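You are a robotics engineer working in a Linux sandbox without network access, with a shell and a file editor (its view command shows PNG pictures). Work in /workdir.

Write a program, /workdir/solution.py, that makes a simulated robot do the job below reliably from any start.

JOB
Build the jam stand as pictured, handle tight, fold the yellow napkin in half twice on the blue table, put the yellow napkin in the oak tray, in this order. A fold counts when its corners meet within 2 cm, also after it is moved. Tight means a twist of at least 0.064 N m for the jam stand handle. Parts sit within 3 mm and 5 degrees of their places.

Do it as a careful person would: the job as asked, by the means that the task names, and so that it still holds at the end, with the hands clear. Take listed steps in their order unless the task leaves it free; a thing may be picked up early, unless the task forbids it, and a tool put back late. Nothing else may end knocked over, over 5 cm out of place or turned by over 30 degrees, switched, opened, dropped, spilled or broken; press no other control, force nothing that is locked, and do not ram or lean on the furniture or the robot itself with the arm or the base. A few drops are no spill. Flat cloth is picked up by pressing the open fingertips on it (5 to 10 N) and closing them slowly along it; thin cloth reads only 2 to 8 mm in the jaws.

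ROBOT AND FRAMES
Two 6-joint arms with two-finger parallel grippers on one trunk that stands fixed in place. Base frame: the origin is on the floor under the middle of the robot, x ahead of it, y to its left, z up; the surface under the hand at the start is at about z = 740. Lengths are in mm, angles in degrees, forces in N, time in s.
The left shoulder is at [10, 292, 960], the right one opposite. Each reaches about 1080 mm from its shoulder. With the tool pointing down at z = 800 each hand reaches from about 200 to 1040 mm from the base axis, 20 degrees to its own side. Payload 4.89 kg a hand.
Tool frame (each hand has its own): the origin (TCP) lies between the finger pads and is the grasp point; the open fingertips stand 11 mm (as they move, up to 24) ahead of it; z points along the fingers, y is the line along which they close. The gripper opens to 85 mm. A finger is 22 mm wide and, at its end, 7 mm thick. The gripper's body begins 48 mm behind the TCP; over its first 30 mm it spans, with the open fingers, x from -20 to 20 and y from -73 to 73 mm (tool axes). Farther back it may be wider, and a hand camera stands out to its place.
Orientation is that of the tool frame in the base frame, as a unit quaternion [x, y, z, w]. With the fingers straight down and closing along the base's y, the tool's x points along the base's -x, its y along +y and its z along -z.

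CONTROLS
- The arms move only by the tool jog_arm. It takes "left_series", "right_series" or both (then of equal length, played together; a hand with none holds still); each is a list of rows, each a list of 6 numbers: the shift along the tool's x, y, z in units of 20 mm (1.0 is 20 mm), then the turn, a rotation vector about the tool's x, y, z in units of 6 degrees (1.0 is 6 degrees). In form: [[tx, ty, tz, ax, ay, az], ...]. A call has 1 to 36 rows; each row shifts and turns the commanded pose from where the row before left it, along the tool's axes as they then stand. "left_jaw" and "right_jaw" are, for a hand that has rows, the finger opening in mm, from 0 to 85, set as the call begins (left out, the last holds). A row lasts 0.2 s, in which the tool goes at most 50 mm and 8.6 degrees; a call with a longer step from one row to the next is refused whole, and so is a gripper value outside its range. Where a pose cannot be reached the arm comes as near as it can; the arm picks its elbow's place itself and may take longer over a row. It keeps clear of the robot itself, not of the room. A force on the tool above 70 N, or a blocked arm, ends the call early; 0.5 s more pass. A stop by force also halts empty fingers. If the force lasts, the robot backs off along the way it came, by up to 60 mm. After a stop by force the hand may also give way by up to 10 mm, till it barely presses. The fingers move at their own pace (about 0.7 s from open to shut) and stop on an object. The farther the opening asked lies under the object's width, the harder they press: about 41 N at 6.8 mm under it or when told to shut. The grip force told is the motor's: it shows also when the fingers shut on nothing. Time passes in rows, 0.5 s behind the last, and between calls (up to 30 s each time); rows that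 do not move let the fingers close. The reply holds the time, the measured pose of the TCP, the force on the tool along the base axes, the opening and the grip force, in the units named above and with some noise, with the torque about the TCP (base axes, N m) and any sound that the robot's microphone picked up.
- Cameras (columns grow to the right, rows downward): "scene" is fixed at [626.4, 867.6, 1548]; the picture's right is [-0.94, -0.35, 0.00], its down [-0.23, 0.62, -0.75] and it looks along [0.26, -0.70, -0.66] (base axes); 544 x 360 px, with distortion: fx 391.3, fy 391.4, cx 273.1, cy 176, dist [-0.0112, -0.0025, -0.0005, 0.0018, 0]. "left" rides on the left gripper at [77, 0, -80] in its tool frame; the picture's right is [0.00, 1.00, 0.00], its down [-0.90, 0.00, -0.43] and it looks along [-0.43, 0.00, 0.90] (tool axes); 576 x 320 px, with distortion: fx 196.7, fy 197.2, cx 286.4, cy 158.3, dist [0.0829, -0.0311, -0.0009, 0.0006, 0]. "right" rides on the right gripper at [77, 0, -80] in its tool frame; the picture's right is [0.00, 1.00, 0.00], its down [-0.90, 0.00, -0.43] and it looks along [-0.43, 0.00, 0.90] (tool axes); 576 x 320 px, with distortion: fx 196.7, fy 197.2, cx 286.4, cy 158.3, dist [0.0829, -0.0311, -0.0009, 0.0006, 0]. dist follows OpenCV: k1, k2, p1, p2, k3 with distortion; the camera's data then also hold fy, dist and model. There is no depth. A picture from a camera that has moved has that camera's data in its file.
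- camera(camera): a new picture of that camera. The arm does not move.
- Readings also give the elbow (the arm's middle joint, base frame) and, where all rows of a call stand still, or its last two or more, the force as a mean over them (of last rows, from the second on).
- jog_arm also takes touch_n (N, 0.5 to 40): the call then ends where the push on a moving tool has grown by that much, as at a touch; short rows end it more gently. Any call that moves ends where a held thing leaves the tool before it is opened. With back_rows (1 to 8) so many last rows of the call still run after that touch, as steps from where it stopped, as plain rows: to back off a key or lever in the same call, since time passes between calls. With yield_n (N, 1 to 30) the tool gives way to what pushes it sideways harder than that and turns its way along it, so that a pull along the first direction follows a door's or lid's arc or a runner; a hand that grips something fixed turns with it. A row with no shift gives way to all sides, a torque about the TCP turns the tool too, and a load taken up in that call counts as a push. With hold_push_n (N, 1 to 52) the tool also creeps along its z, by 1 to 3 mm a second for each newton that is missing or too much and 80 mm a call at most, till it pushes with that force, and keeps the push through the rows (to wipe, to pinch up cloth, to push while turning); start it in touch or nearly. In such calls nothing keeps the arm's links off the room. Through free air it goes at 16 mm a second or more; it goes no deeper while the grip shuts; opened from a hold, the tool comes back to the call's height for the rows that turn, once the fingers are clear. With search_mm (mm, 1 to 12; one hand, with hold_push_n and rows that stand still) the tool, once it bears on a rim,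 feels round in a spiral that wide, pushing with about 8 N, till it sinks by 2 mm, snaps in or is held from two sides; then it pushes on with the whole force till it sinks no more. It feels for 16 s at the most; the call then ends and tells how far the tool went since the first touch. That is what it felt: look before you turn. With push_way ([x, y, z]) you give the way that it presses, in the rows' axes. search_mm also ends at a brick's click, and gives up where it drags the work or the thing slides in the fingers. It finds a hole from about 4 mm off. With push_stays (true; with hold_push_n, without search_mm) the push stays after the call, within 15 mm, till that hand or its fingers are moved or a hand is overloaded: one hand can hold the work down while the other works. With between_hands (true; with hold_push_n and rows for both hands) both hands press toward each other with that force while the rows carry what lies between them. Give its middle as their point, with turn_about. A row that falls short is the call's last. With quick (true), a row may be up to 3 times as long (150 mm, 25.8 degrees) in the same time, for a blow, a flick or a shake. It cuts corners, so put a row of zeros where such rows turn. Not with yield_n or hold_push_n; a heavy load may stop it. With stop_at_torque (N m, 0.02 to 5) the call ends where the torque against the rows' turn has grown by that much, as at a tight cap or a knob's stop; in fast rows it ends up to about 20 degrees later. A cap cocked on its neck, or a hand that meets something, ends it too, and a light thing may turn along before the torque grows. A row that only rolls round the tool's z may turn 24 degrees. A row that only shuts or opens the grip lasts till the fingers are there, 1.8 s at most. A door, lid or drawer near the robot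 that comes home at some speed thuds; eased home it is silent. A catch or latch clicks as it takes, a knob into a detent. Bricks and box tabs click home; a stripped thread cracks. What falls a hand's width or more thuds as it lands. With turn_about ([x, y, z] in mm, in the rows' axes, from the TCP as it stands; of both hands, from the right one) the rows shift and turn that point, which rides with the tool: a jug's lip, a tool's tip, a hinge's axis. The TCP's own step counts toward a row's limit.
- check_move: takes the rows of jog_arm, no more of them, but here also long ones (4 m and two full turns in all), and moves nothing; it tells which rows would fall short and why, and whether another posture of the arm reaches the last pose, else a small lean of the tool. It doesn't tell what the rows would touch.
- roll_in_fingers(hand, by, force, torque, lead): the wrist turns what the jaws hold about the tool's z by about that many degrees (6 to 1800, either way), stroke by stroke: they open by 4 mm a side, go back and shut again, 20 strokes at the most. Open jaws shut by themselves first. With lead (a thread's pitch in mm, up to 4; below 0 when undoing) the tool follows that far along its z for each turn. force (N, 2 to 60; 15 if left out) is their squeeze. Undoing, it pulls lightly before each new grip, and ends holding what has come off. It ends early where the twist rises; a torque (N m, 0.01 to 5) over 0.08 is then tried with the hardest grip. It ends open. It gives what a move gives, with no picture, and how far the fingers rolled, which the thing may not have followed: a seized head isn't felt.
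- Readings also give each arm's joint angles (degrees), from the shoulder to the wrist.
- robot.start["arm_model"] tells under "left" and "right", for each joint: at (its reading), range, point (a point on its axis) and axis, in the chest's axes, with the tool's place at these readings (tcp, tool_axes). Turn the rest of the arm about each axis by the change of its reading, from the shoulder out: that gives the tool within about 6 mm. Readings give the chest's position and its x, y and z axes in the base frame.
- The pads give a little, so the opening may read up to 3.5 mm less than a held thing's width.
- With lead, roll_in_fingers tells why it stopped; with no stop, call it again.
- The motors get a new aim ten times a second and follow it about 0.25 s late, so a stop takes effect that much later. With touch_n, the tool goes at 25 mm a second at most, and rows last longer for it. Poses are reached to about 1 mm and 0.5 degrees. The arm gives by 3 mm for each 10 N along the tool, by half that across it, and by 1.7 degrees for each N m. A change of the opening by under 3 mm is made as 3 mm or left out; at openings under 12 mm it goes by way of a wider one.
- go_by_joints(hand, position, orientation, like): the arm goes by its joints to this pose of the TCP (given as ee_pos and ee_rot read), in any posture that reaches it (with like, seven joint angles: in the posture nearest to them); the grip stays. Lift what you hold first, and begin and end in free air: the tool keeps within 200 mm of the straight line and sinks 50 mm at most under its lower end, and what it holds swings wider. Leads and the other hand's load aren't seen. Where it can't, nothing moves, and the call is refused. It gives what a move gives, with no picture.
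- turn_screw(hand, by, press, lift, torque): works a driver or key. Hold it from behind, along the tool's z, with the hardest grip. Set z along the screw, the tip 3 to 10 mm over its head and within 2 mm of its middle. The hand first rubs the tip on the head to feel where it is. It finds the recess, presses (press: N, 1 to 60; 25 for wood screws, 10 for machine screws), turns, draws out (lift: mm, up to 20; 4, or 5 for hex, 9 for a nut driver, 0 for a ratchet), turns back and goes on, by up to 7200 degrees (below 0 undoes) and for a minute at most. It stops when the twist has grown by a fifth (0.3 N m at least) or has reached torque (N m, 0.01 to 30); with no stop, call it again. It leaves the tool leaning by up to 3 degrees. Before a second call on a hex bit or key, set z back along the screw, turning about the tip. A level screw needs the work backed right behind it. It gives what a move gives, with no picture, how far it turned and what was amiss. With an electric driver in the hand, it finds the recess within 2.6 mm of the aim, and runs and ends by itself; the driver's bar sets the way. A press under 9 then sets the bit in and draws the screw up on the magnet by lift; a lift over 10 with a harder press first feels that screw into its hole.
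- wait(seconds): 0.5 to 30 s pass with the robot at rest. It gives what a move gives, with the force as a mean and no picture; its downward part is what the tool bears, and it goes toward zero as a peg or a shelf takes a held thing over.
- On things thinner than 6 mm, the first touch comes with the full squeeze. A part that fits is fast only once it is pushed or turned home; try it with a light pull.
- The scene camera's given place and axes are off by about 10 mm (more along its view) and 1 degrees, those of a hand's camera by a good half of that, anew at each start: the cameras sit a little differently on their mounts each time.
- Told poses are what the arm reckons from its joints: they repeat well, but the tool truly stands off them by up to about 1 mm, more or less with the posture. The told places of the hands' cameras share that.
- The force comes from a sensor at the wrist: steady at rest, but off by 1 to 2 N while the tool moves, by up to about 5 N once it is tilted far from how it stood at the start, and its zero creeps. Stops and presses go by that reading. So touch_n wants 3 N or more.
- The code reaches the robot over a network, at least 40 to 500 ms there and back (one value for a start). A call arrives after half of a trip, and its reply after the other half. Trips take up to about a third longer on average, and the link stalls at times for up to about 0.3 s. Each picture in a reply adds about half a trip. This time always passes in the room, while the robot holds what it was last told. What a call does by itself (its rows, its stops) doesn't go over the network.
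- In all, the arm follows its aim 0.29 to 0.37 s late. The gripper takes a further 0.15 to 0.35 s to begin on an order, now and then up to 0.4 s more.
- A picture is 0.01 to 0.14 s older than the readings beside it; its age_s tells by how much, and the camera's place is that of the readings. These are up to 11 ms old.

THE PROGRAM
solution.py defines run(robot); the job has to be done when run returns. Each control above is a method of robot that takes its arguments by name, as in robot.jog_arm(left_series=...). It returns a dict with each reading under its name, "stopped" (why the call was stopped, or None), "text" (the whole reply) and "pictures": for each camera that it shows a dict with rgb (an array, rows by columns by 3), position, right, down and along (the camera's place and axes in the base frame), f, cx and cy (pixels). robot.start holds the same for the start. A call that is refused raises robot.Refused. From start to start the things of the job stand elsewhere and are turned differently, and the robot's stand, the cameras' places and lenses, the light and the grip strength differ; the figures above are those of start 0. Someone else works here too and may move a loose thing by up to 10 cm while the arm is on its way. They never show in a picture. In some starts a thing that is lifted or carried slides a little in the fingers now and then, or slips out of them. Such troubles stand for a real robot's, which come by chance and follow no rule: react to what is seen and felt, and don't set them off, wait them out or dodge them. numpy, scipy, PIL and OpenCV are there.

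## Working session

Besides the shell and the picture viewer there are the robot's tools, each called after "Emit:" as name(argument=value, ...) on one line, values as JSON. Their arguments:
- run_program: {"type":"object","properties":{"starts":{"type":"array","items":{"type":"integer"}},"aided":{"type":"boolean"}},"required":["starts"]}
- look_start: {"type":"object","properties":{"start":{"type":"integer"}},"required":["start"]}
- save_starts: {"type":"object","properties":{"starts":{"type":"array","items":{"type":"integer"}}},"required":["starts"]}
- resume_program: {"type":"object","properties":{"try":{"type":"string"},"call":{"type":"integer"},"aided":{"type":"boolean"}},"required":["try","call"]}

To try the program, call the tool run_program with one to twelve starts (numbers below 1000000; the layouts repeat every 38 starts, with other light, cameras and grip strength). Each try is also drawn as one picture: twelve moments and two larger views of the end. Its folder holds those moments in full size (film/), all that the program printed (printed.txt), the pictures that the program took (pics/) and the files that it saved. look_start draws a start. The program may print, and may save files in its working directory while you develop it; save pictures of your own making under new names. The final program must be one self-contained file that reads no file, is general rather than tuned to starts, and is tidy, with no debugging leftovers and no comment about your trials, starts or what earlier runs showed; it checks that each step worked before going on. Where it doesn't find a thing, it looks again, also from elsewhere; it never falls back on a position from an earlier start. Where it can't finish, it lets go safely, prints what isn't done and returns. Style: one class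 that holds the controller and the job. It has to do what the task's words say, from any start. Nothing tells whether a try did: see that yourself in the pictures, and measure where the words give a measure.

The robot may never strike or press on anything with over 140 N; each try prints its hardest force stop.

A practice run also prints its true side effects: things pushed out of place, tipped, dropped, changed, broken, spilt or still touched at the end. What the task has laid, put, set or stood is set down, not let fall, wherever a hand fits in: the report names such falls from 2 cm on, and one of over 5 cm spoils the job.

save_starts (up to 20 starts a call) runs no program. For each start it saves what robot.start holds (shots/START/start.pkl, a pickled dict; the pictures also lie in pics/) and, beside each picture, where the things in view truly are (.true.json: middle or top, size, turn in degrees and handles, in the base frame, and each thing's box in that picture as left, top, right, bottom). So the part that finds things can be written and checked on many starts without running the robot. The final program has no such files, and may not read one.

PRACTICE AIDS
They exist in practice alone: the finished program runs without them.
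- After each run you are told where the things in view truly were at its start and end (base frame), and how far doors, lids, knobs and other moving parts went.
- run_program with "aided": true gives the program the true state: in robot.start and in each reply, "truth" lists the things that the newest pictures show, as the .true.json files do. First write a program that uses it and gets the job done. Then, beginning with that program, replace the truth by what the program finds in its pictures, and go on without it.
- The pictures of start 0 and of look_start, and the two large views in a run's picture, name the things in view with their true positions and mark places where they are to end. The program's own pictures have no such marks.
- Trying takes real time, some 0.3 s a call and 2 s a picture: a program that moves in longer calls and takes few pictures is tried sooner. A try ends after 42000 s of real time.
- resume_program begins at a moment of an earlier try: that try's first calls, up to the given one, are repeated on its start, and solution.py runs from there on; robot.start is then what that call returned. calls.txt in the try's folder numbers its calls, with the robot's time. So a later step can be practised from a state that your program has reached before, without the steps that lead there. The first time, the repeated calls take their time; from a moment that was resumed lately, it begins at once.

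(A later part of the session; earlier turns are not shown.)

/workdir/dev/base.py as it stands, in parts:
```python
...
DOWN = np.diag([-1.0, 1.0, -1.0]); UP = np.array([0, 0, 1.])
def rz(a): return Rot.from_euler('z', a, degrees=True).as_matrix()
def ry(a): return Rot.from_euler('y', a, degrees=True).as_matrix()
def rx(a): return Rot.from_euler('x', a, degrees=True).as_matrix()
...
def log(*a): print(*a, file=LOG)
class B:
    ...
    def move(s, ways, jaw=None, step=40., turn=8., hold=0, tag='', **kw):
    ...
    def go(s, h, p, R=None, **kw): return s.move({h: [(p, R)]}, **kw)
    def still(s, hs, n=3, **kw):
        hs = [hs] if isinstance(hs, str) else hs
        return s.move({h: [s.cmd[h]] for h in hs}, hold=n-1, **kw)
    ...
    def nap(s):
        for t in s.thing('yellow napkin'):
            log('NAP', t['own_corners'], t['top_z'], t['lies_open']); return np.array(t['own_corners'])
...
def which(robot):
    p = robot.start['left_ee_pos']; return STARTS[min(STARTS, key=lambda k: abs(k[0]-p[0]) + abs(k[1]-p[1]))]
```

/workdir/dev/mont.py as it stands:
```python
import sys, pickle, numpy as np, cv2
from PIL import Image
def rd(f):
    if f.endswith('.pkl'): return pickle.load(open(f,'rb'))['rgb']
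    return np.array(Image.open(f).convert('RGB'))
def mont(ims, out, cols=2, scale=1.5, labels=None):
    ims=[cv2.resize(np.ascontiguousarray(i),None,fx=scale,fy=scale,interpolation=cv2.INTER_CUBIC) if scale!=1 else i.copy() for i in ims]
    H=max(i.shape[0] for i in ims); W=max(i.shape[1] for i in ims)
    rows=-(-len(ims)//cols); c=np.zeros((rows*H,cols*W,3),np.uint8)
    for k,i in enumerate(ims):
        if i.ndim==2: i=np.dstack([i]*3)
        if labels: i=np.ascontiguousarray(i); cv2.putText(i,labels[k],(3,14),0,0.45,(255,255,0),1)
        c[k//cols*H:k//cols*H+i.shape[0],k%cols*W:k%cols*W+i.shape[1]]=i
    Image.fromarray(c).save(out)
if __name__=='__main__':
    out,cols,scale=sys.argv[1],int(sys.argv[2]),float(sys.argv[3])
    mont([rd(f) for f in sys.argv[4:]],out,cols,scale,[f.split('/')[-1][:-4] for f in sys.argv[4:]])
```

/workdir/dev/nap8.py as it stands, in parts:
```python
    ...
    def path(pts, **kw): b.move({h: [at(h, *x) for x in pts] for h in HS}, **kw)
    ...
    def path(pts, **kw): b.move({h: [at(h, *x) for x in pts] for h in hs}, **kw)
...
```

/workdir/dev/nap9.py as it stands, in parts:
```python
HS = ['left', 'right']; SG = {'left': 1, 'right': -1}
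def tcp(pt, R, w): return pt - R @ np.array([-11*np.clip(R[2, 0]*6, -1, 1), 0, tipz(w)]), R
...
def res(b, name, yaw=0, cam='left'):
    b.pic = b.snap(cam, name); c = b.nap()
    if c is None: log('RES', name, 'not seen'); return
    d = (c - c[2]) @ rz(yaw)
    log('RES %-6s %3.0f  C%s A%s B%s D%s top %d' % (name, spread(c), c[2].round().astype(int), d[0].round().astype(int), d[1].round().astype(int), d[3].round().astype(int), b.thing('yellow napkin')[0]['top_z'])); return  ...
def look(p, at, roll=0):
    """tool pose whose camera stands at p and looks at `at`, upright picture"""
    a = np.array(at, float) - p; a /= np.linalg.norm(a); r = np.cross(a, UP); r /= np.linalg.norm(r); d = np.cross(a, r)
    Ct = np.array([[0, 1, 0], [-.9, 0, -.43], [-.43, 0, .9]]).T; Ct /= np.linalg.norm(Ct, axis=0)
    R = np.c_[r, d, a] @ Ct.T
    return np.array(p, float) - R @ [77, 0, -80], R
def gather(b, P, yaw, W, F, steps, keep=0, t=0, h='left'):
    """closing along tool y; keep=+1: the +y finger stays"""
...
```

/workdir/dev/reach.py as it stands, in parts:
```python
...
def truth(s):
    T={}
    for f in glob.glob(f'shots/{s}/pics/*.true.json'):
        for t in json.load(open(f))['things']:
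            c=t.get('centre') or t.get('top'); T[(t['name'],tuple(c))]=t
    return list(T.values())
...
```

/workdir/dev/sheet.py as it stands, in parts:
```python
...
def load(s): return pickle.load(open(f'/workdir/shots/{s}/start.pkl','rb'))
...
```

View /workdir/view/a.png

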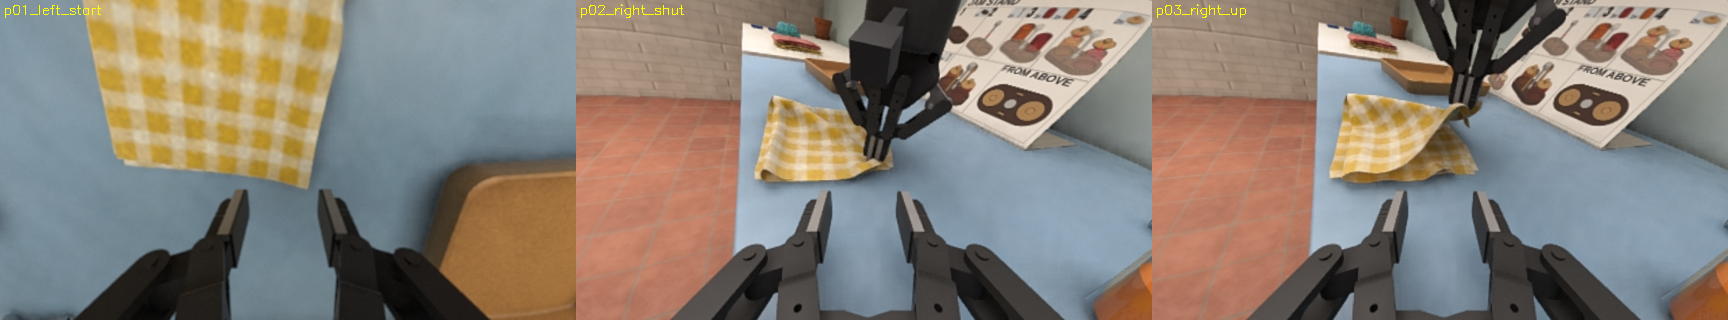

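```bash
cd /workdir && python3 -c "
import pickle,numpy as np,sys
sys.path.insert(0,'dev')
d=pickle.load(open('runs/012_start0/p02_right_shut.pkl','rb'))
def bp(u,v,z):
    r=np.array(d['along'])+np.array(d['right'])*(u-d['cx'])/d['f']+np.array(d['down'])*(v-d['cy'])/d['f']; p=np.array(d['position']); return p+r*(z-p[2])/r[2]
print(d['position'],bp(193,96,755),bp(179,180,742))
d=pickle.load(open('runs/011_start0/p05_left_press.pkl','rb')); print(bp(336,86,755), bp(279,308,745))
from reach import truth
for s in range(38):
    t=truth(s); 
    t=[x for x in t if x['name']=='napkin tray'][0] if isinstance(t,list) else t['napkin tray']
    t=t[0] if isinstance(t,list) else t
    print(s,t['top'][:2],round((t['yaw']+45)%90-45),end=' | ')
"
```

```text
[ 629.2 -150.2  868.8] [643.51088003 196.37124813 755.        ] [618.38698012   4.97363118 742.        ]
[645.51185789 186.00709643 755.        ] [830.3008351  161.21712809 745.        ]
0 [903.0, 428.0] 3 | 1 [812.0, 425.0] -1 | 2 [921.0, 396.0] -12 | 3 [939.0, 374.0] -1 | 4 [763.0, 411.0] 4 | 5 [890.0, 406.0] 24 | 6 [904.0, 417.0] 16 | 7 [881.0, 395.0] 1 | 8 [955.0, 385.0] -1 | 9 [879.0, 431.0] 22 | 10 [856.0, 398.0] -16 | 11 [847.0, 379.0] 7 | 12 [804.0, 416.0] 12 | 13 [826.0, 414.0] 6 | 14 [941.0, 431.0] 8 | 15 [900.0, 374.0] -5 | 16 [818.0, 412.0] -7 | 17 [917.0, 377.0] 9 | 18 [861.0, 430.0] -3 | 19 [800.0, 400.0] -24 | 20 [874.0, 410.0] -18 | 21 [861.0, 433.0] -3 | 22 [877.0, 423.0] 7 | 23 [867.0, 418.0] -1 | 24 [902.0, 364.0] 3 | 25 [910.0, 413.0] 7 | 26 [919.0, 419.0] -17 | 27 [932.0, 404.0] 1 | 28 [904.0, 393.0] -10 | 29 [879.0, 435.0] 9 | 30 [918.0, 399.0] -16 | 31 [880.0, 383.0] 7 | 32 [810.0, 402.0] 8 | 33 [913.0, 417.0] -1 | 34 [925.0, 399.0] -20 | 35 [784.0, 410.0] -7 | 36 [809.0, 433.0] 15 | 37 [825.0, 438.0] -19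 | 
```

```bash
cd /workdir && cat > dev/e9.py <<'EOF'
def run(robot):
    b = B(robot); c = res(b, 'start').mean(0); c[2] = 742
    b.move({'right': [look([640, -120, 930], [720, 150, 770])]})
    tip = np.array([644, 191, 742.]); o = rz(34)[:, 1]
    gather(b, tip - 12*o, 34, 50, 5, 4, keep=-1); res(b, 'shut', cam='right')
    p = b.cmd['left'][0]
    b.move({'left': [(p + 30*UP, None), (p + 150*UP - 50*o, None), (p + 275*UP - 170*o, None)]}, step=20); res(b, 'up', cam='right')
    tc = np.array([903, 428, 745.]); d = rz(48)[:, 0]; R = rz(-42) @ DOWN; Rt = ry(-20) @ R
    b.move({'left': [tcp(tc - 100*d + 290*UP, R, 0)]}, step=20, hold=3); res(b, 'over', cam='scene')
    b.move({'left': [tcp(tc - 100*d + 235*UP, R, 0), tcp(tc - 40*d + 190*UP, R, 0), tcp(tc + 80*d + 50*UP, Rt, 0), tcp(tc + 105*d + 15*UP, Rt, 0)]}, step=20); res(b, 'laid')
    b.still('left', 3, jaw=30)
    b.move({'left': [tcp(tc + 110*d + 80*UP, Rt, 20), (tc + [-60, 0, 130], ry(-10) @ DOWN)]}, step=20)
    b.still('left', 3, jaw=85); res(b, 'tray')
EOF
cat dev/base.py dev/nap9.py dev/e9.py > solution.py
```

```text
(no output)
```

Emit:
resume_program(try="011_start0", call=21, aided=true)

```text
start 0: the program ran to its end; ended at 97 s after 20 calls; force stops 0; side effects: none; picture: runs/013_start0/film.png
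truly, at the start (base frame, mm): jam stand base middle [686.0, -294.0, 755.0], turned -94.0 degrees; marmalade pot middle [827.0, -198.0, 770.0], turned -97.0 degrees; jam pot lid middle [920.0, -272.0, 754.0], turned -82.0 degrees; raspberry jam pot middle [796.0, -308.0, 770.0], turned -99.0 degrees; jam pot lid middle [918.0, -349.0, 754.0], turned -91.0 degrees; jam spoon middle [822.0, -463.0, 804.0], turned -94.0 degrees; jam spoon middle [874.0, -467.0, 804.0], turned -94.0 degrees; jam stand handle middle [1033.0, -222.0, 751.0], turned -166.0 degrees; yellow napkin middle [835.0, 25.0, 741.0], its own corners [[637.0, 177.0, 741.0], [679.0, -172.0, 741.0], [1034.0, -129.0, 741.0], [991.0, 221.0, 741.0]], 99% lying open; blue table top [960.0, 20.0, 740.0], turned -90.0 degrees; napkin tray top [903.0, 428.0, 745.0], turned -87.0 degrees; spoon block middle [848.0, -465.0, 751.0], turned -94.0 degrees
truly, at the end (base frame, mm): jam stand base middle [686.0, -294.0, 755.0], turned -94.0 degrees; marmalade pot middle [827.0, -198.0, 770.0], turned -97.0 degrees; jam pot lid middle [920.0, -272.0, 754.0], turned -82.0 degrees; raspberry jam pot middle [796.0, -308.0, 770.0], turned -99.0 degrees; jam pot lid middle [918.0, -349.0, 754.0], turned -91.0 degrees; jam spoon middle [822.0, -463.0, 804.0], turned -94.0 degrees; jam spoon middle [874.0, -467.0, 804.0], turned -94.0 degrees; jam stand handle middle [1033.0, -222.0, 751.0], turned -166.0 degrees; yellow napkin middle [912.0, 455.0, 758.0], its own corners [[852.0, 356.0, 746.0], [822.0, 383.0, 747.0], [824.0, 380.0, 747.0], [869.0, 372.0, 746.0]], 21% lying open; blue table top [960.0, 20.0, 740.0], turned -90.0 degrees; napkin tray top [903.0, 428.0, 745.0], turned -87.0 degrees; oak tray middle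 [903.0, 428.0, 757.0], turned -87.0 degrees; leaflet middle [1162.0, 207.0, 873.0], turned -92.0 degrees; toast rack middle [1210.0, 520.0, 800.0], turned -78.0 degrees
```

```bash
cd /workdir; cat > dev/r.sh <<'EOF'
#!/bin/bash
d=$(ls -d runs/* | tail -1); [ -n "$1" ] && d=runs/$1
grep -E "^RES|VAR|pinch|reach|stop|block" $d/log.txt | sed -e 's/err.* t / t /' -e 's/\[.stops so far.*//' | cut -c1-150
python3 dev/mont.py view/a.png 3 1.0 $d/p*.pkl
EOF
bash dev/r.sh
```

```text
RES start   17  C[776 -12 743] A[ 7  2 -2] B[-4 -3 -2] D[ 7 10 -2] top 760
R   t 62.7 [646.4, -50.4, 861.4] F [-1.8, -4.3, 1.2] T [-0.04, 0.03, -0.01] w 44.1 0.1 stopped in row 16 (right hand): the arm was blocked (forearm on
L   t 65.3 [650.9, 180.9, 768.3] F [0.1, 0.0, 0.4] T [0.02, 0.01, 0.03] w 50.4 0.2  ['hardest press of base, trunk or arm so far: 82 N', 'stops so far
L press  t 66.9 [651.1, 180.8, 762.8] F [0.0, 0.26, 2.03] T [-0.08, -0.04, 0.0] w 50.4 0.3  ['hardest press of base, trunk or arm so far: 82 N', 'stop
L close  t 68.1 [654.4, 176.1, 764.8] F [-0.9, 0.4, 4.3] T [-0.09, -0.08, 0.0] w 37.5 0.5  ['hardest press of base, trunk or arm so far: 82 N', 'stops
L close  t 69.3 [657.8, 171.3, 766.0] F [-0.4, 1.5, 5.2] T [-0.13, -0.05, 0.03] w 24.0 0.1  ['hardest press of base, trunk or arm so far: 82 N', 'stop
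L close  t 71.2 [661.9, 165.5, 766.5] F [-0.2, -0.4, 4.1] T [-0.06, -0.01, 0.02] w 11.7 2.3  ['hardest press of base, trunk or arm so far: 82 N', 'sto
L close  t 73.0 [664.4, 160.8, 766.5] F [-0.7, 1.5, 4.0] T [-0.02, 0.03, 0.02] w 3.6 9.9  ['hardest press of base, trunk or arm so far: 82 N', 'stops 
L pinch  t 74.3 [664.4, 160.9, 766.5] F [-0.64, 1.58, 4.32] T [-0.03, 0.03, 0.02] w 3.6 9.5  ['hardest press of base, trunk or arm so far: 82 N', 'sto
RES shut    16  C[774 -12 743] A[ 9  1 -2] B[-2 -3 -2] D[ 9  9 -2] top 760
L   t 79.0 [758.6, 19.7, 1039.5] F [-0.3, 0.3, -0.4] T [-0.04, -0.05, 0.0] w 2.7 7.4  ['hardest press of base, trunk or arm so far: 82 N', 'stops so f
RES up      52  C[763   0 804] A[-17  36 -17] B[-12  -3  -2] D[-15  48 -10] top 1033
L   t 84.2 [834.8, 355.0, 1059.0] F [0.02, -0.04, -0.37] T [0.05, -0.01, 0.02] w 2.7 7.7  ['hardest press of base, trunk or arm so far: 82 N', 'stops 
RES over    59  C[815 346 823] A[ 32  30 -19] B[-5 13 -4] D[52 26 -9] top 1053
L   t 89.1 [971.6, 499.9, 786.3] F [0.3, 0.2, -0.2] T [-0.04, 0.05, 0.01] w 2.7 7.8  ['hardest press of base, trunk or arm so far: 82 N', 'stops so fa
RES laid    49  C[824 381 750] A[ 29 -25  -4] B[-2  3  0] D[45 -9 -4] top 785
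L   t 91.4 [971.5, 499.8, 786.1] F [0.1, 0.1, -0.5] T [0.03, -0.06, 0.02] w 30.0 0.0  ['hardest press of base, trunk or arm so far: 82 N', 'stops so f
L   t 94.6 [841.5, 429.6, 874.9] F [0.5, -0.2, -0.9] T [0.04, 0.07, 0.02] w 30.0 0.1  ['hardest press of base, trunk or arm so far: 82 N', 'stops so f
L   t 96.6 [841.6, 429.4, 875.3] F [0.56, -0.14, -0.93] T [0.04, 0.1, 0.02] w 85.2 0.0  ['hardest press of base, trunk or arm so far: 82 N', 'stops so
RES tray    48  C[824 380 747] A[ 28 -24  -1] B[-2  3  0] D[45 -8 -1] top 785
```

View /workdir/view/a.png

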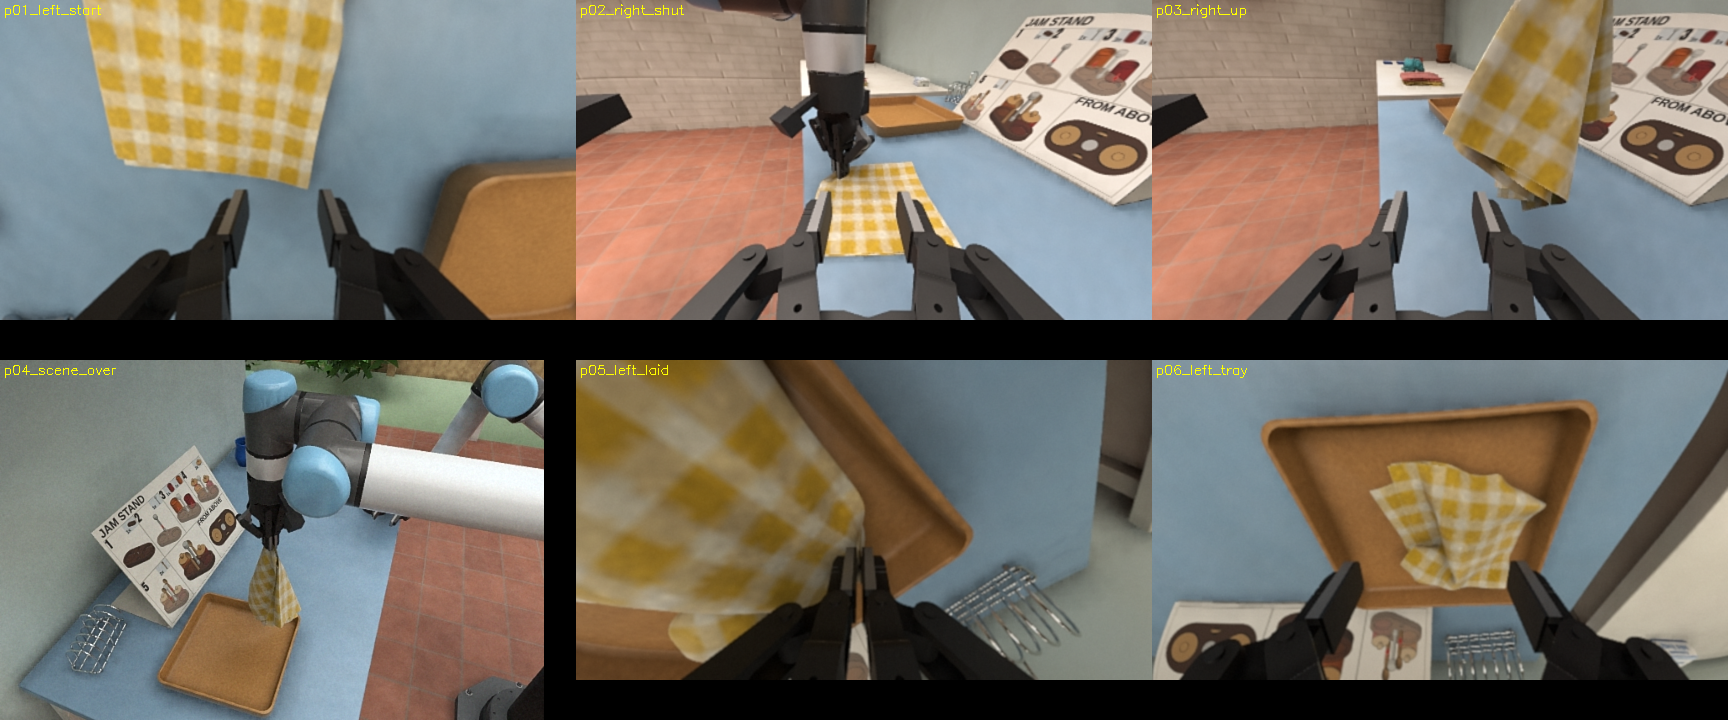

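```bash
cd /workdir && cat > dev/e9.py <<'EOF'
def run(robot):
    b = B(robot); c = res(b, 'start').mean(0); c[2] = 742
    o = rz(45)[:, 1]
    gather(b, c + 10*o, 45, 56, 8, 4, keep=1, t=-2); res(b, 'shut')
    p = b.cmd['left'][0]
    b.go('left', p + 40*UP, step=15); res(b, 'up')
    b.go('left', p + 4*UP - 30*o, step=15); b.still('left', 3, jaw=30); b.go('left', p + 70*UP, step=25); c = res(b, 'down').mean(0); c[2] = 742
    gather(b, c + [-8, 30, 0], 80, 56, 8, 4, keep=1, t=-2); res(b, 'shut')
    b.go('left', b.cmd['left'][0] + 40*UP, step=15); res(b, 'up')
EOF
cat dev/base.py dev/nap9.py dev/e9.py > solution.py; python3 -c "
import sys; sys.path.insert(0,'dev')
import os; os.chdir('/tmp'); sys.path.insert(0,'/workdir/dev')
from base import *
R=rx(-2)@DOWN; print(R@[0,28,0], R@[0,-28,0])"
```

```text
[ 0. 28. -1.] [  0. -28.   1.]
```

```bash
cd /workdir && sed -i 's/t=-2/t=4/g' dev/e9.py && cat dev/base.py dev/nap9.py dev/e9.py > solution.py
```

```text
(no output)
```

Emit:
resume_program(try="011_start0", call=21, aided=true)

```text
start 0: the program ran to its end; ended at 91 s after 25 calls; force stops 0; side effects: tea napkin is still touched; picture: runs/014_start0/film.png
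truly, at the start (base frame, mm): jam stand base middle [686.0, -294.0, 755.0], turned -94.0 degrees; marmalade pot middle [827.0, -198.0, 770.0], turned -97.0 degrees; jam pot lid middle [920.0, -272.0, 754.0], turned -82.0 degrees; raspberry jam pot middle [796.0, -308.0, 770.0], turned -99.0 degrees; jam pot lid middle [918.0, -349.0, 754.0], turned -91.0 degrees; jam spoon middle [822.0, -463.0, 804.0], turned -94.0 degrees; jam spoon middle [874.0, -467.0, 804.0], turned -94.0 degrees; jam stand handle middle [1033.0, -222.0, 751.0], turned -166.0 degrees; yellow napkin middle [835.0, 25.0, 741.0], its own corners [[637.0, 177.0, 741.0], [679.0, -172.0, 741.0], [1034.0, -129.0, 741.0], [991.0, 221.0, 741.0]], 99% lying open; blue table top [960.0, 20.0, 740.0], turned -90.0 degrees; napkin tray top [903.0, 428.0, 745.0], turned -87.0 degrees; spoon block middle [848.0, -465.0, 751.0], turned -94.0 degrees
truly, at the end (base frame, mm): jam stand base middle [686.0, -294.0, 755.0], turned -94.0 degrees; marmalade pot middle [827.0, -198.0, 770.0], turned -97.0 degrees; jam pot lid middle [920.0, -272.0, 754.0], turned -82.0 degrees; jam pot lid middle [918.0, -349.0, 754.0], turned -91.0 degrees; jam spoon middle [822.0, -463.0, 804.0], turned -94.0 degrees; jam stand handle middle [1033.0, -222.0, 751.0], turned -166.0 degrees; yellow napkin middle [699.0, 80.0, 754.0], its own corners [[733.0, 9.0, 780.0], [727.0, -3.0, 789.0], [737.0, -3.0, 787.0], [733.0, 13.0, 775.0]], 22% lying open; blue table top [960.0, 20.0, 740.0], turned -90.0 degrees; napkin tray top [903.0, 428.0, 745.0], turned -87.0 degrees; oak tray middle [903.0, 428.0, 757.0], turned -87.0 degrees; spoon block middle [848.0, -465.0, 751.0], turned -94.0 degrees
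```

```bash
cd /workdir; bash dev/r.sh
```

```text
RES start   17  C[776 -12 743] A[ 7  2 -2] B[-4 -3 -2] D[ 7 10 -2] top 760
L pinch  t 68.5 [754.3, 15.9, 766.6] F [1.63, -1.5, 6.76] T [0.02, 0.07, 0.0] w 7.5 17.8  
RES shut    20  C[756  14 753] A[  6   5 -12] B[ -5  -4 -11] D[ 14   0 -13] top 760
RES up      53  C[754  15 789] A[ 19 -14 -48] B[ -5  -3 -12] D[ 19  -7 -48] top 789
RES down    22  C[780 -11 747] A[-9 11 -6] B[-13   5  -6] D[-9 19 -6] top 766
L pinch  t 88.2 [737.6, 32.5, 766.2] F [2.29, 0.11, 7.68] T [0.04, 0.04, 0.01] w 6.3 12.8  
RES shut    22  C[739  -4 753] A[-4 13 -9] B[-10   1   1] D[ -3  16 -13] top 767
RES up      22  C[737  -3 787] A[-4 12 -7] B[-10   0   2] D[ -4  16 -12] top 802
```

View /workdir/view/a.png

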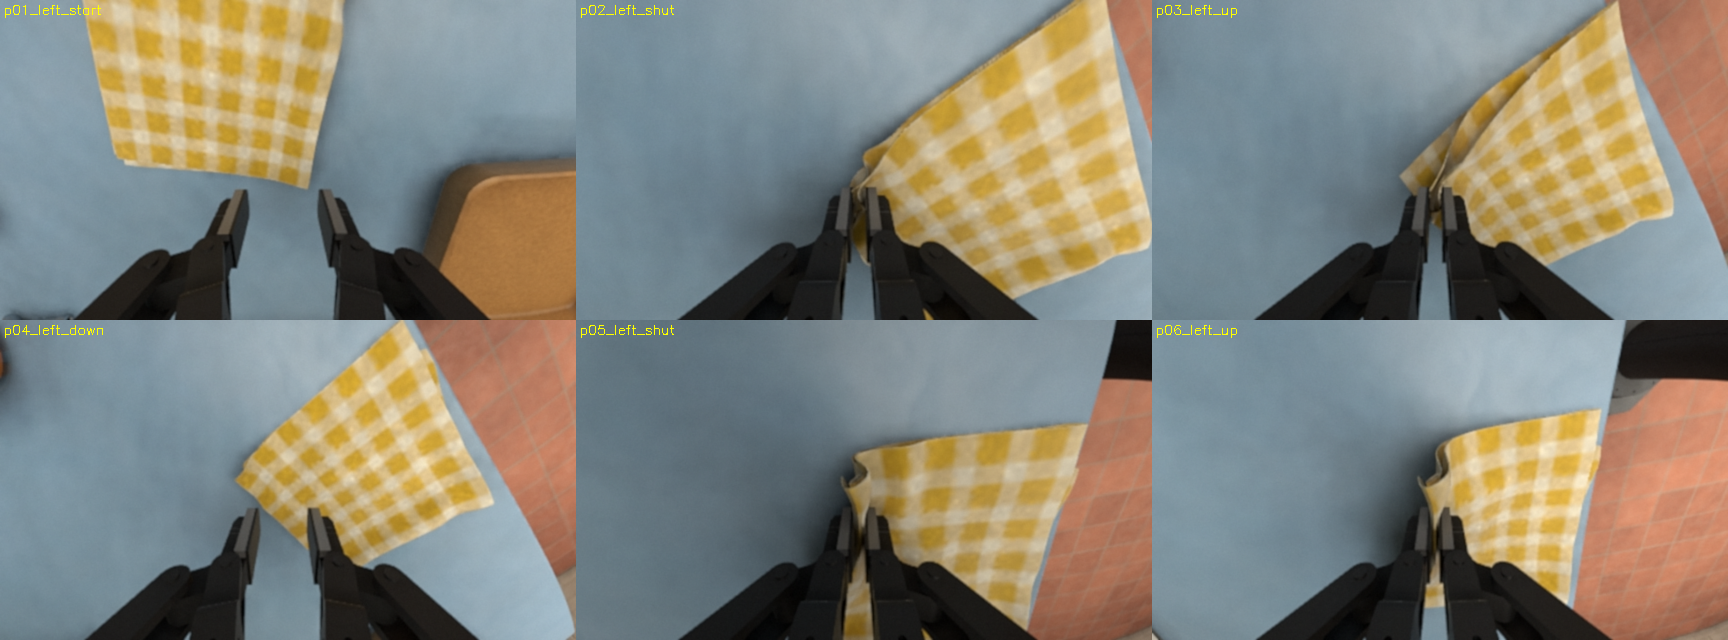

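```bash
cd /workdir
cat >> dev/nap9.py <<'EOF'
def pinch(b, P, R, W, F, top=70):
    hs = list(P)
    b.move({h: [tcp(P[h] + top*UP, R[h], W), tcp(P[h] + 4*UP, R[h], W)] for h in hs}, jaw=W, step=30)
    b.still(hs, 4, hold_push_n=F, tag='press')
    b.still(hs, 4, jaw=0, hold_push_n=F, tag='pinch')
def fold1(b):
    A, Bc, C, D = b.nap().astype(float)
    ex = (D-A+C-Bc); ex /= np.linalg.norm(ex); ey = np.cross(UP, ex); yaw = np.degrees(np.arctan2(ex[1], ex[0]))
    mid = (A+Bc+C+D)/4; half = np.linalg.norm(A+D-Bc-C)/4 - 16; L = np.linalg.norm(D+C-A-Bc)/4
    R0 = {h: rz(-SG[h]*90) @ DOWN for h in HS}
    b.move({h: [(np.array([780, 25 + SG[h]*220, 950]), R0[h])] for h in HS})
    pinch(b, {h: mid + SG[h]*half*ey for h in HS}, {h: rz(yaw) @ R0[h] for h in HS}, 30, 8)
    def at(h, c, z, a, t): return tcp(np.r_[c[:2], 741 + z] + SG[h]*half*rz(a)[:, 1], rz(a) @ ry(-t) @ R0[h], 0)
    def path(pts, **kw): b.move({h: [at(h, *x) for x in pts] for h in HS}, **kw)
    path([(mid, 20, yaw, 0), (mid, L + 5, yaw, 0), ([865, 25], L + 5, 0, 0)], step=20, hold=2)
    path([([795, 25], L - 35, 0, 9), ([695, 25], 50, 0, 36), ([640, 25], 12, 0, 45)], step=20)
    b.still(HS, 3, jaw=25)
    b.move({h: [(b.cmd[h][0] - 25*b.cmd[h][1][:, 2] + 10*UP, None), (b.cmd[h][0] + 100*UP, None)] for h in HS}, step=30)
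    b.move({'left': [([760, 90, 870], DOWN)], 'right': [([600, -100, 870], ry(-25) @ DOWN)]})
    return res(b, 'fold1').astype(float)
def fold2(b, c, W2, F2, ol, tl=45, up=20, pull=0):
    A, Bc, C, D = c
    far = (A+Bc+C+D)/4; far[2] = 742; ey = (A+D-Bc-C)*[1, 1, 0]; L2 = np.linalg.norm(ey)/4; ey /= 4*L2; ex = np.cross(ey, UP); yaw = np.degrees(np.arctan2(ex[1], ex[0]))
    wid = far[0] - 630; mid = far - wid/2*ex
    off = {'left': wid/2 + ol, 'right': -wid/2 + 16}; R0 = {'left': DOWN, 'right': ry(-25) @ DOWN}
    pinch(b, {h: mid + off[h]*ex for h in HS}, {h: rz(yaw) @ R0[h] for h in HS}, W2, F2)
    off['right'] -= pull
    def at(h, c, z, a, t): return tcp(np.r_[c[:2], 742 + z] + off[h]*rz(a)[:, 0], rz(a) @ rx(-t) @ R0[h], 0)
    def path(pts, **kw): b.move({h: [at(h, *x) for x in pts] for h in HS}, **kw)
    L = L2 - W2/2 + 15; Y = 70
    path([(mid, 20, yaw, 0), (mid, L + up, yaw, 0)], step=20, hold=1); res(b, 'hang')
    path([([870, Y], L + up, 90, 0)], step=15, turn=5, hold=4); res(b, 'hang2', 90)
    path([([850, Y], L - 5, 90, 0), ([800, Y], L - 40, 90, tl/5), ([700, Y], 50, 90, tl*.8), ([655, Y], 12, 90, tl)], step=20); res(b, 'laid2')
    b.still(HS, 3, jaw=25)
    b.move({h: [(b.cmd[h][0] - 30*b.cmd[h][1][:, 2] + 10*UP, None), (b.cmd[h][0] + 100*UP + [-30, 0, 0], None)] for h in HS}, step=30)
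    b.move({'left': [([790, Y + 70, 870], DOWN)], 'right': [([560, -200, 950], DOWN)]}, jaw=60)
    return res(b, 'fold2').astype(float)
def carry(b, c, q, W, depth, F, t, steps, hl=45):
    tray = [x for x in b.r.start['truth'] if x['name'] == 'napkin tray'][0]
    tc = np.array(tray['top']); ta = (tray['yaw'] + 45) % 90 - 45
    m = c.mean(0); P = np.array([m[0] - q, m[1] - depth + W/2, 742])
    gather(b, P, 0, W, F, steps, keep=-1, t=-t); res(b, 'shut')
    P = np.array([m[0] - q, m[1] - depth, 742])
    b.move({'left': [tcp(P + 35*UP, DOWN, 0)]}, step=15); res(b, 'up')
    phi = np.degrees(np.arctan2(88, 88 - q)); goal = tc + rz(ta) @ [88 - q + 8, 88 - depth + 22, 0]
    d = rz(phi + ta)[:, 0]; via = goal - 170*d
    lean = np.degrees(np.arcsin(np.clip((np.hypot(*(goal - [60, 420, 0])[:2]) - 880)/242, 0, .5))); Rt = ry(-lean) @ rz(ta) @ DOWN
    u = (via - P)*[1, 1, 0]; u /= np.linalg.norm(u)
    b.move({'left': [tcp(P + 25*u + hl*UP, DOWN, 0), tcp(via + (hl - 3)*UP, Rt, 0), tcp(goal - 90*d + 20*UP, Rt, 0), tcp(goal + 8*UP, Rt, 0)]}, step=15); res(b, 'laid3')
    b.move({'left': [tcp(goal + 8*UP + 8*rz(ta)[:, 1], Rt, 20)]}, jaw=20, hold=3)
    b.move({'left': [tcp(goal + 70*UP + 12*rz(ta)[:, 1], Rt, 20), (tc + [-40, 0, 130], ry(-10) @ DOWN)]}, step=20)
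    b.still('left', 3, jaw=85); res(b, 'tray')
EOF
cat > dev/e9.py <<'EOF'
def run(robot):
    b = B(robot)
    v = {0: ((55, 20, -16), (35, 56, 40, 8, 0, 4)), 1: ((55, 20, -16), (35, 56, 40, 20, 0, 4)), 3: ((55, 25, -18), (35, 56, 40, 8, 2, 4)),
         4: ((60, 25, -16), (35, 56, 40, 20, 2, 4)), 6: ((50, 20, -18), (35, 70, 52, 12, 1, 5)), 7: ((55, 30, -16, 30), (35, 44, 30, 12, 1, 3)),
         8: ((55, 20, -16, 30), (55, 56, 40, 12, 1, 4)), 9: ((55, 40, -16), (55, 56, 40, 12, 4, 4)), 11: ((45, 30, -16), (25, 56, 40, 12, 1, 4)),
         12: ((65, 30, -18), (85, 56, 40, 12, 1, 4)), 13: ((55, 12, -16), (35, 56, 40, 30, 1, 4)), 16: ((55, 20, -20), (35, 56, 40, 12, 1, 1))}[which(robot)]
    log('VAR', v); c = fold1(b); c = fold2(b, c, *v[0]); carry(b, c, *v[1])
EOF
cat dev/base.py dev/nap9.py dev/e9.py > solution.py
cat > /tmp/chk.py <<'EOF'
import sys,os; sys.path.insert(0,'/workdir/dev'); os.chdir('/tmp')
from base import *
print(rz(90)@rx(-45)@DOWN@[0,0,1], rz(90)@ry(-25)@DOWN@[0,0,1], rz(90)@DOWN@[1,0,0], (ry(-45)@DOWN)[:,2], rx(-2)@DOWN@[0,28,0])
EOF
python3 /tmp/chk.py; sed -n 1,60p dev/kin.py
```

```text
[ 0.7 -0.  -0.7] [ 0.   0.4 -0.9] [-0. -1.  0.] [ 0.7  0.  -0.7] [ 0. 28. -1.]
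import numpy as np
from scipy.spatial.transform import Rotation as Rot
def rodr(a, t):
    K = np.array([[0,-a[2],a[1]],[a[2],0,-a[0]],[-a[1],a[0],0]]); return np.eye(3)+np.sin(t)*K+(1-np.cos(t))*K@K
class Arm:
    def __init__(s, start, h):
        m = start['arm_model'][h]; k=[0,1,3,4,5,6]
        c = np.array(start['chest position']); A=np.array(start['chest axes']).T
        s.q0=np.array(m['at'])[k]; s.lim=np.array(m['range'])[k]
        s.pt=np.array(m['point'])[k]@A.T+c; s.ax=np.array(m['axis'])[k]@A.T; s.ax/=np.linalg.norm(s.ax,axis=1)[:,None]
        s.tcp=A@np.array(m['tcp'])+c; s.R=A@np.array(m['tool_axes']).T
    def fk(s,q):
        R=np.eye(3); t=np.zeros(3); P=[];A=[]
        for i in range(6):
            P.append(R@s.pt[i]+t); A.append(R@s.ax[i])
            r=rodr(s.ax[i],np.radians(q[i]-s.q0[i])); t=t+R@(s.pt[i]-r@s.pt[i]); R=R@r
        return R@s.tcp+t,R@s.R,np.array(P),np.array(A)
    def ik(s,p,R,q=None,it=40):
        q=(s.q0 if q is None else q).copy()
        for _ in range(it):
            x,Q,P,A=s.fk(q); e=np.r_[(p-x)/200,Rot.from_matrix(R@Q.T).as_rotvec()]
            if np.abs(e).max()<1e-3: return q,True
            J=np.vstack([np.cross(A,x-P).T/200,A.T]); d=J.T@np.linalg.solve(J@J.T+1e-3*np.eye(6),e)
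            q+=np.degrees(d*min(1,0.4/np.abs(d).max())); q[2]=max(q[2],2)
        return q,False
```

```bash
cd /workdir && python3 - <<'EOF'
s=open('dev/nap9.py').read()
s=s.replace("path([([870, Y], L + up, 90, 0)], step=15, turn=5, hold=4)","path([(mid[:2] + (np.array([870, Y]) - mid[:2])*k/6, L + up, yaw + (90 - yaw)*k/6, 0) for k in range(1, 7)], step=15, turn=5, hold=4)")
open('dev/nap9.py','w').write(s)
EOF
cat dev/base.py dev/nap9.py dev/e9.py > solution.py
cat > dev/res.sh <<'EOF'
#!/bin/bash
for d in $(ls -d runs/$1_start* | sort -t t -k3 -n); do echo "== ${d#*start} $(grep VAR $d/log.txt) w: $(grep pinch $d/log.txt | sed 's/.* w \([0-9.]*\) .*/\1/' | tr '\n' ' ')"; grep -E "^RES" $d/log.txt | grep -vE "RES (${2:-fold1|press|laid2|shut}) " | tr -s ' ' | sed 's/\[ /[/g' | cut -c5-90;  grep -E "reach|blocked|stopped" $d/log.txt | sed 's/ F \[.*w [0-9.]* [0-9.]*//' | cut -c1-170 | head -2; done
EOF
```

```text
(no output)
```

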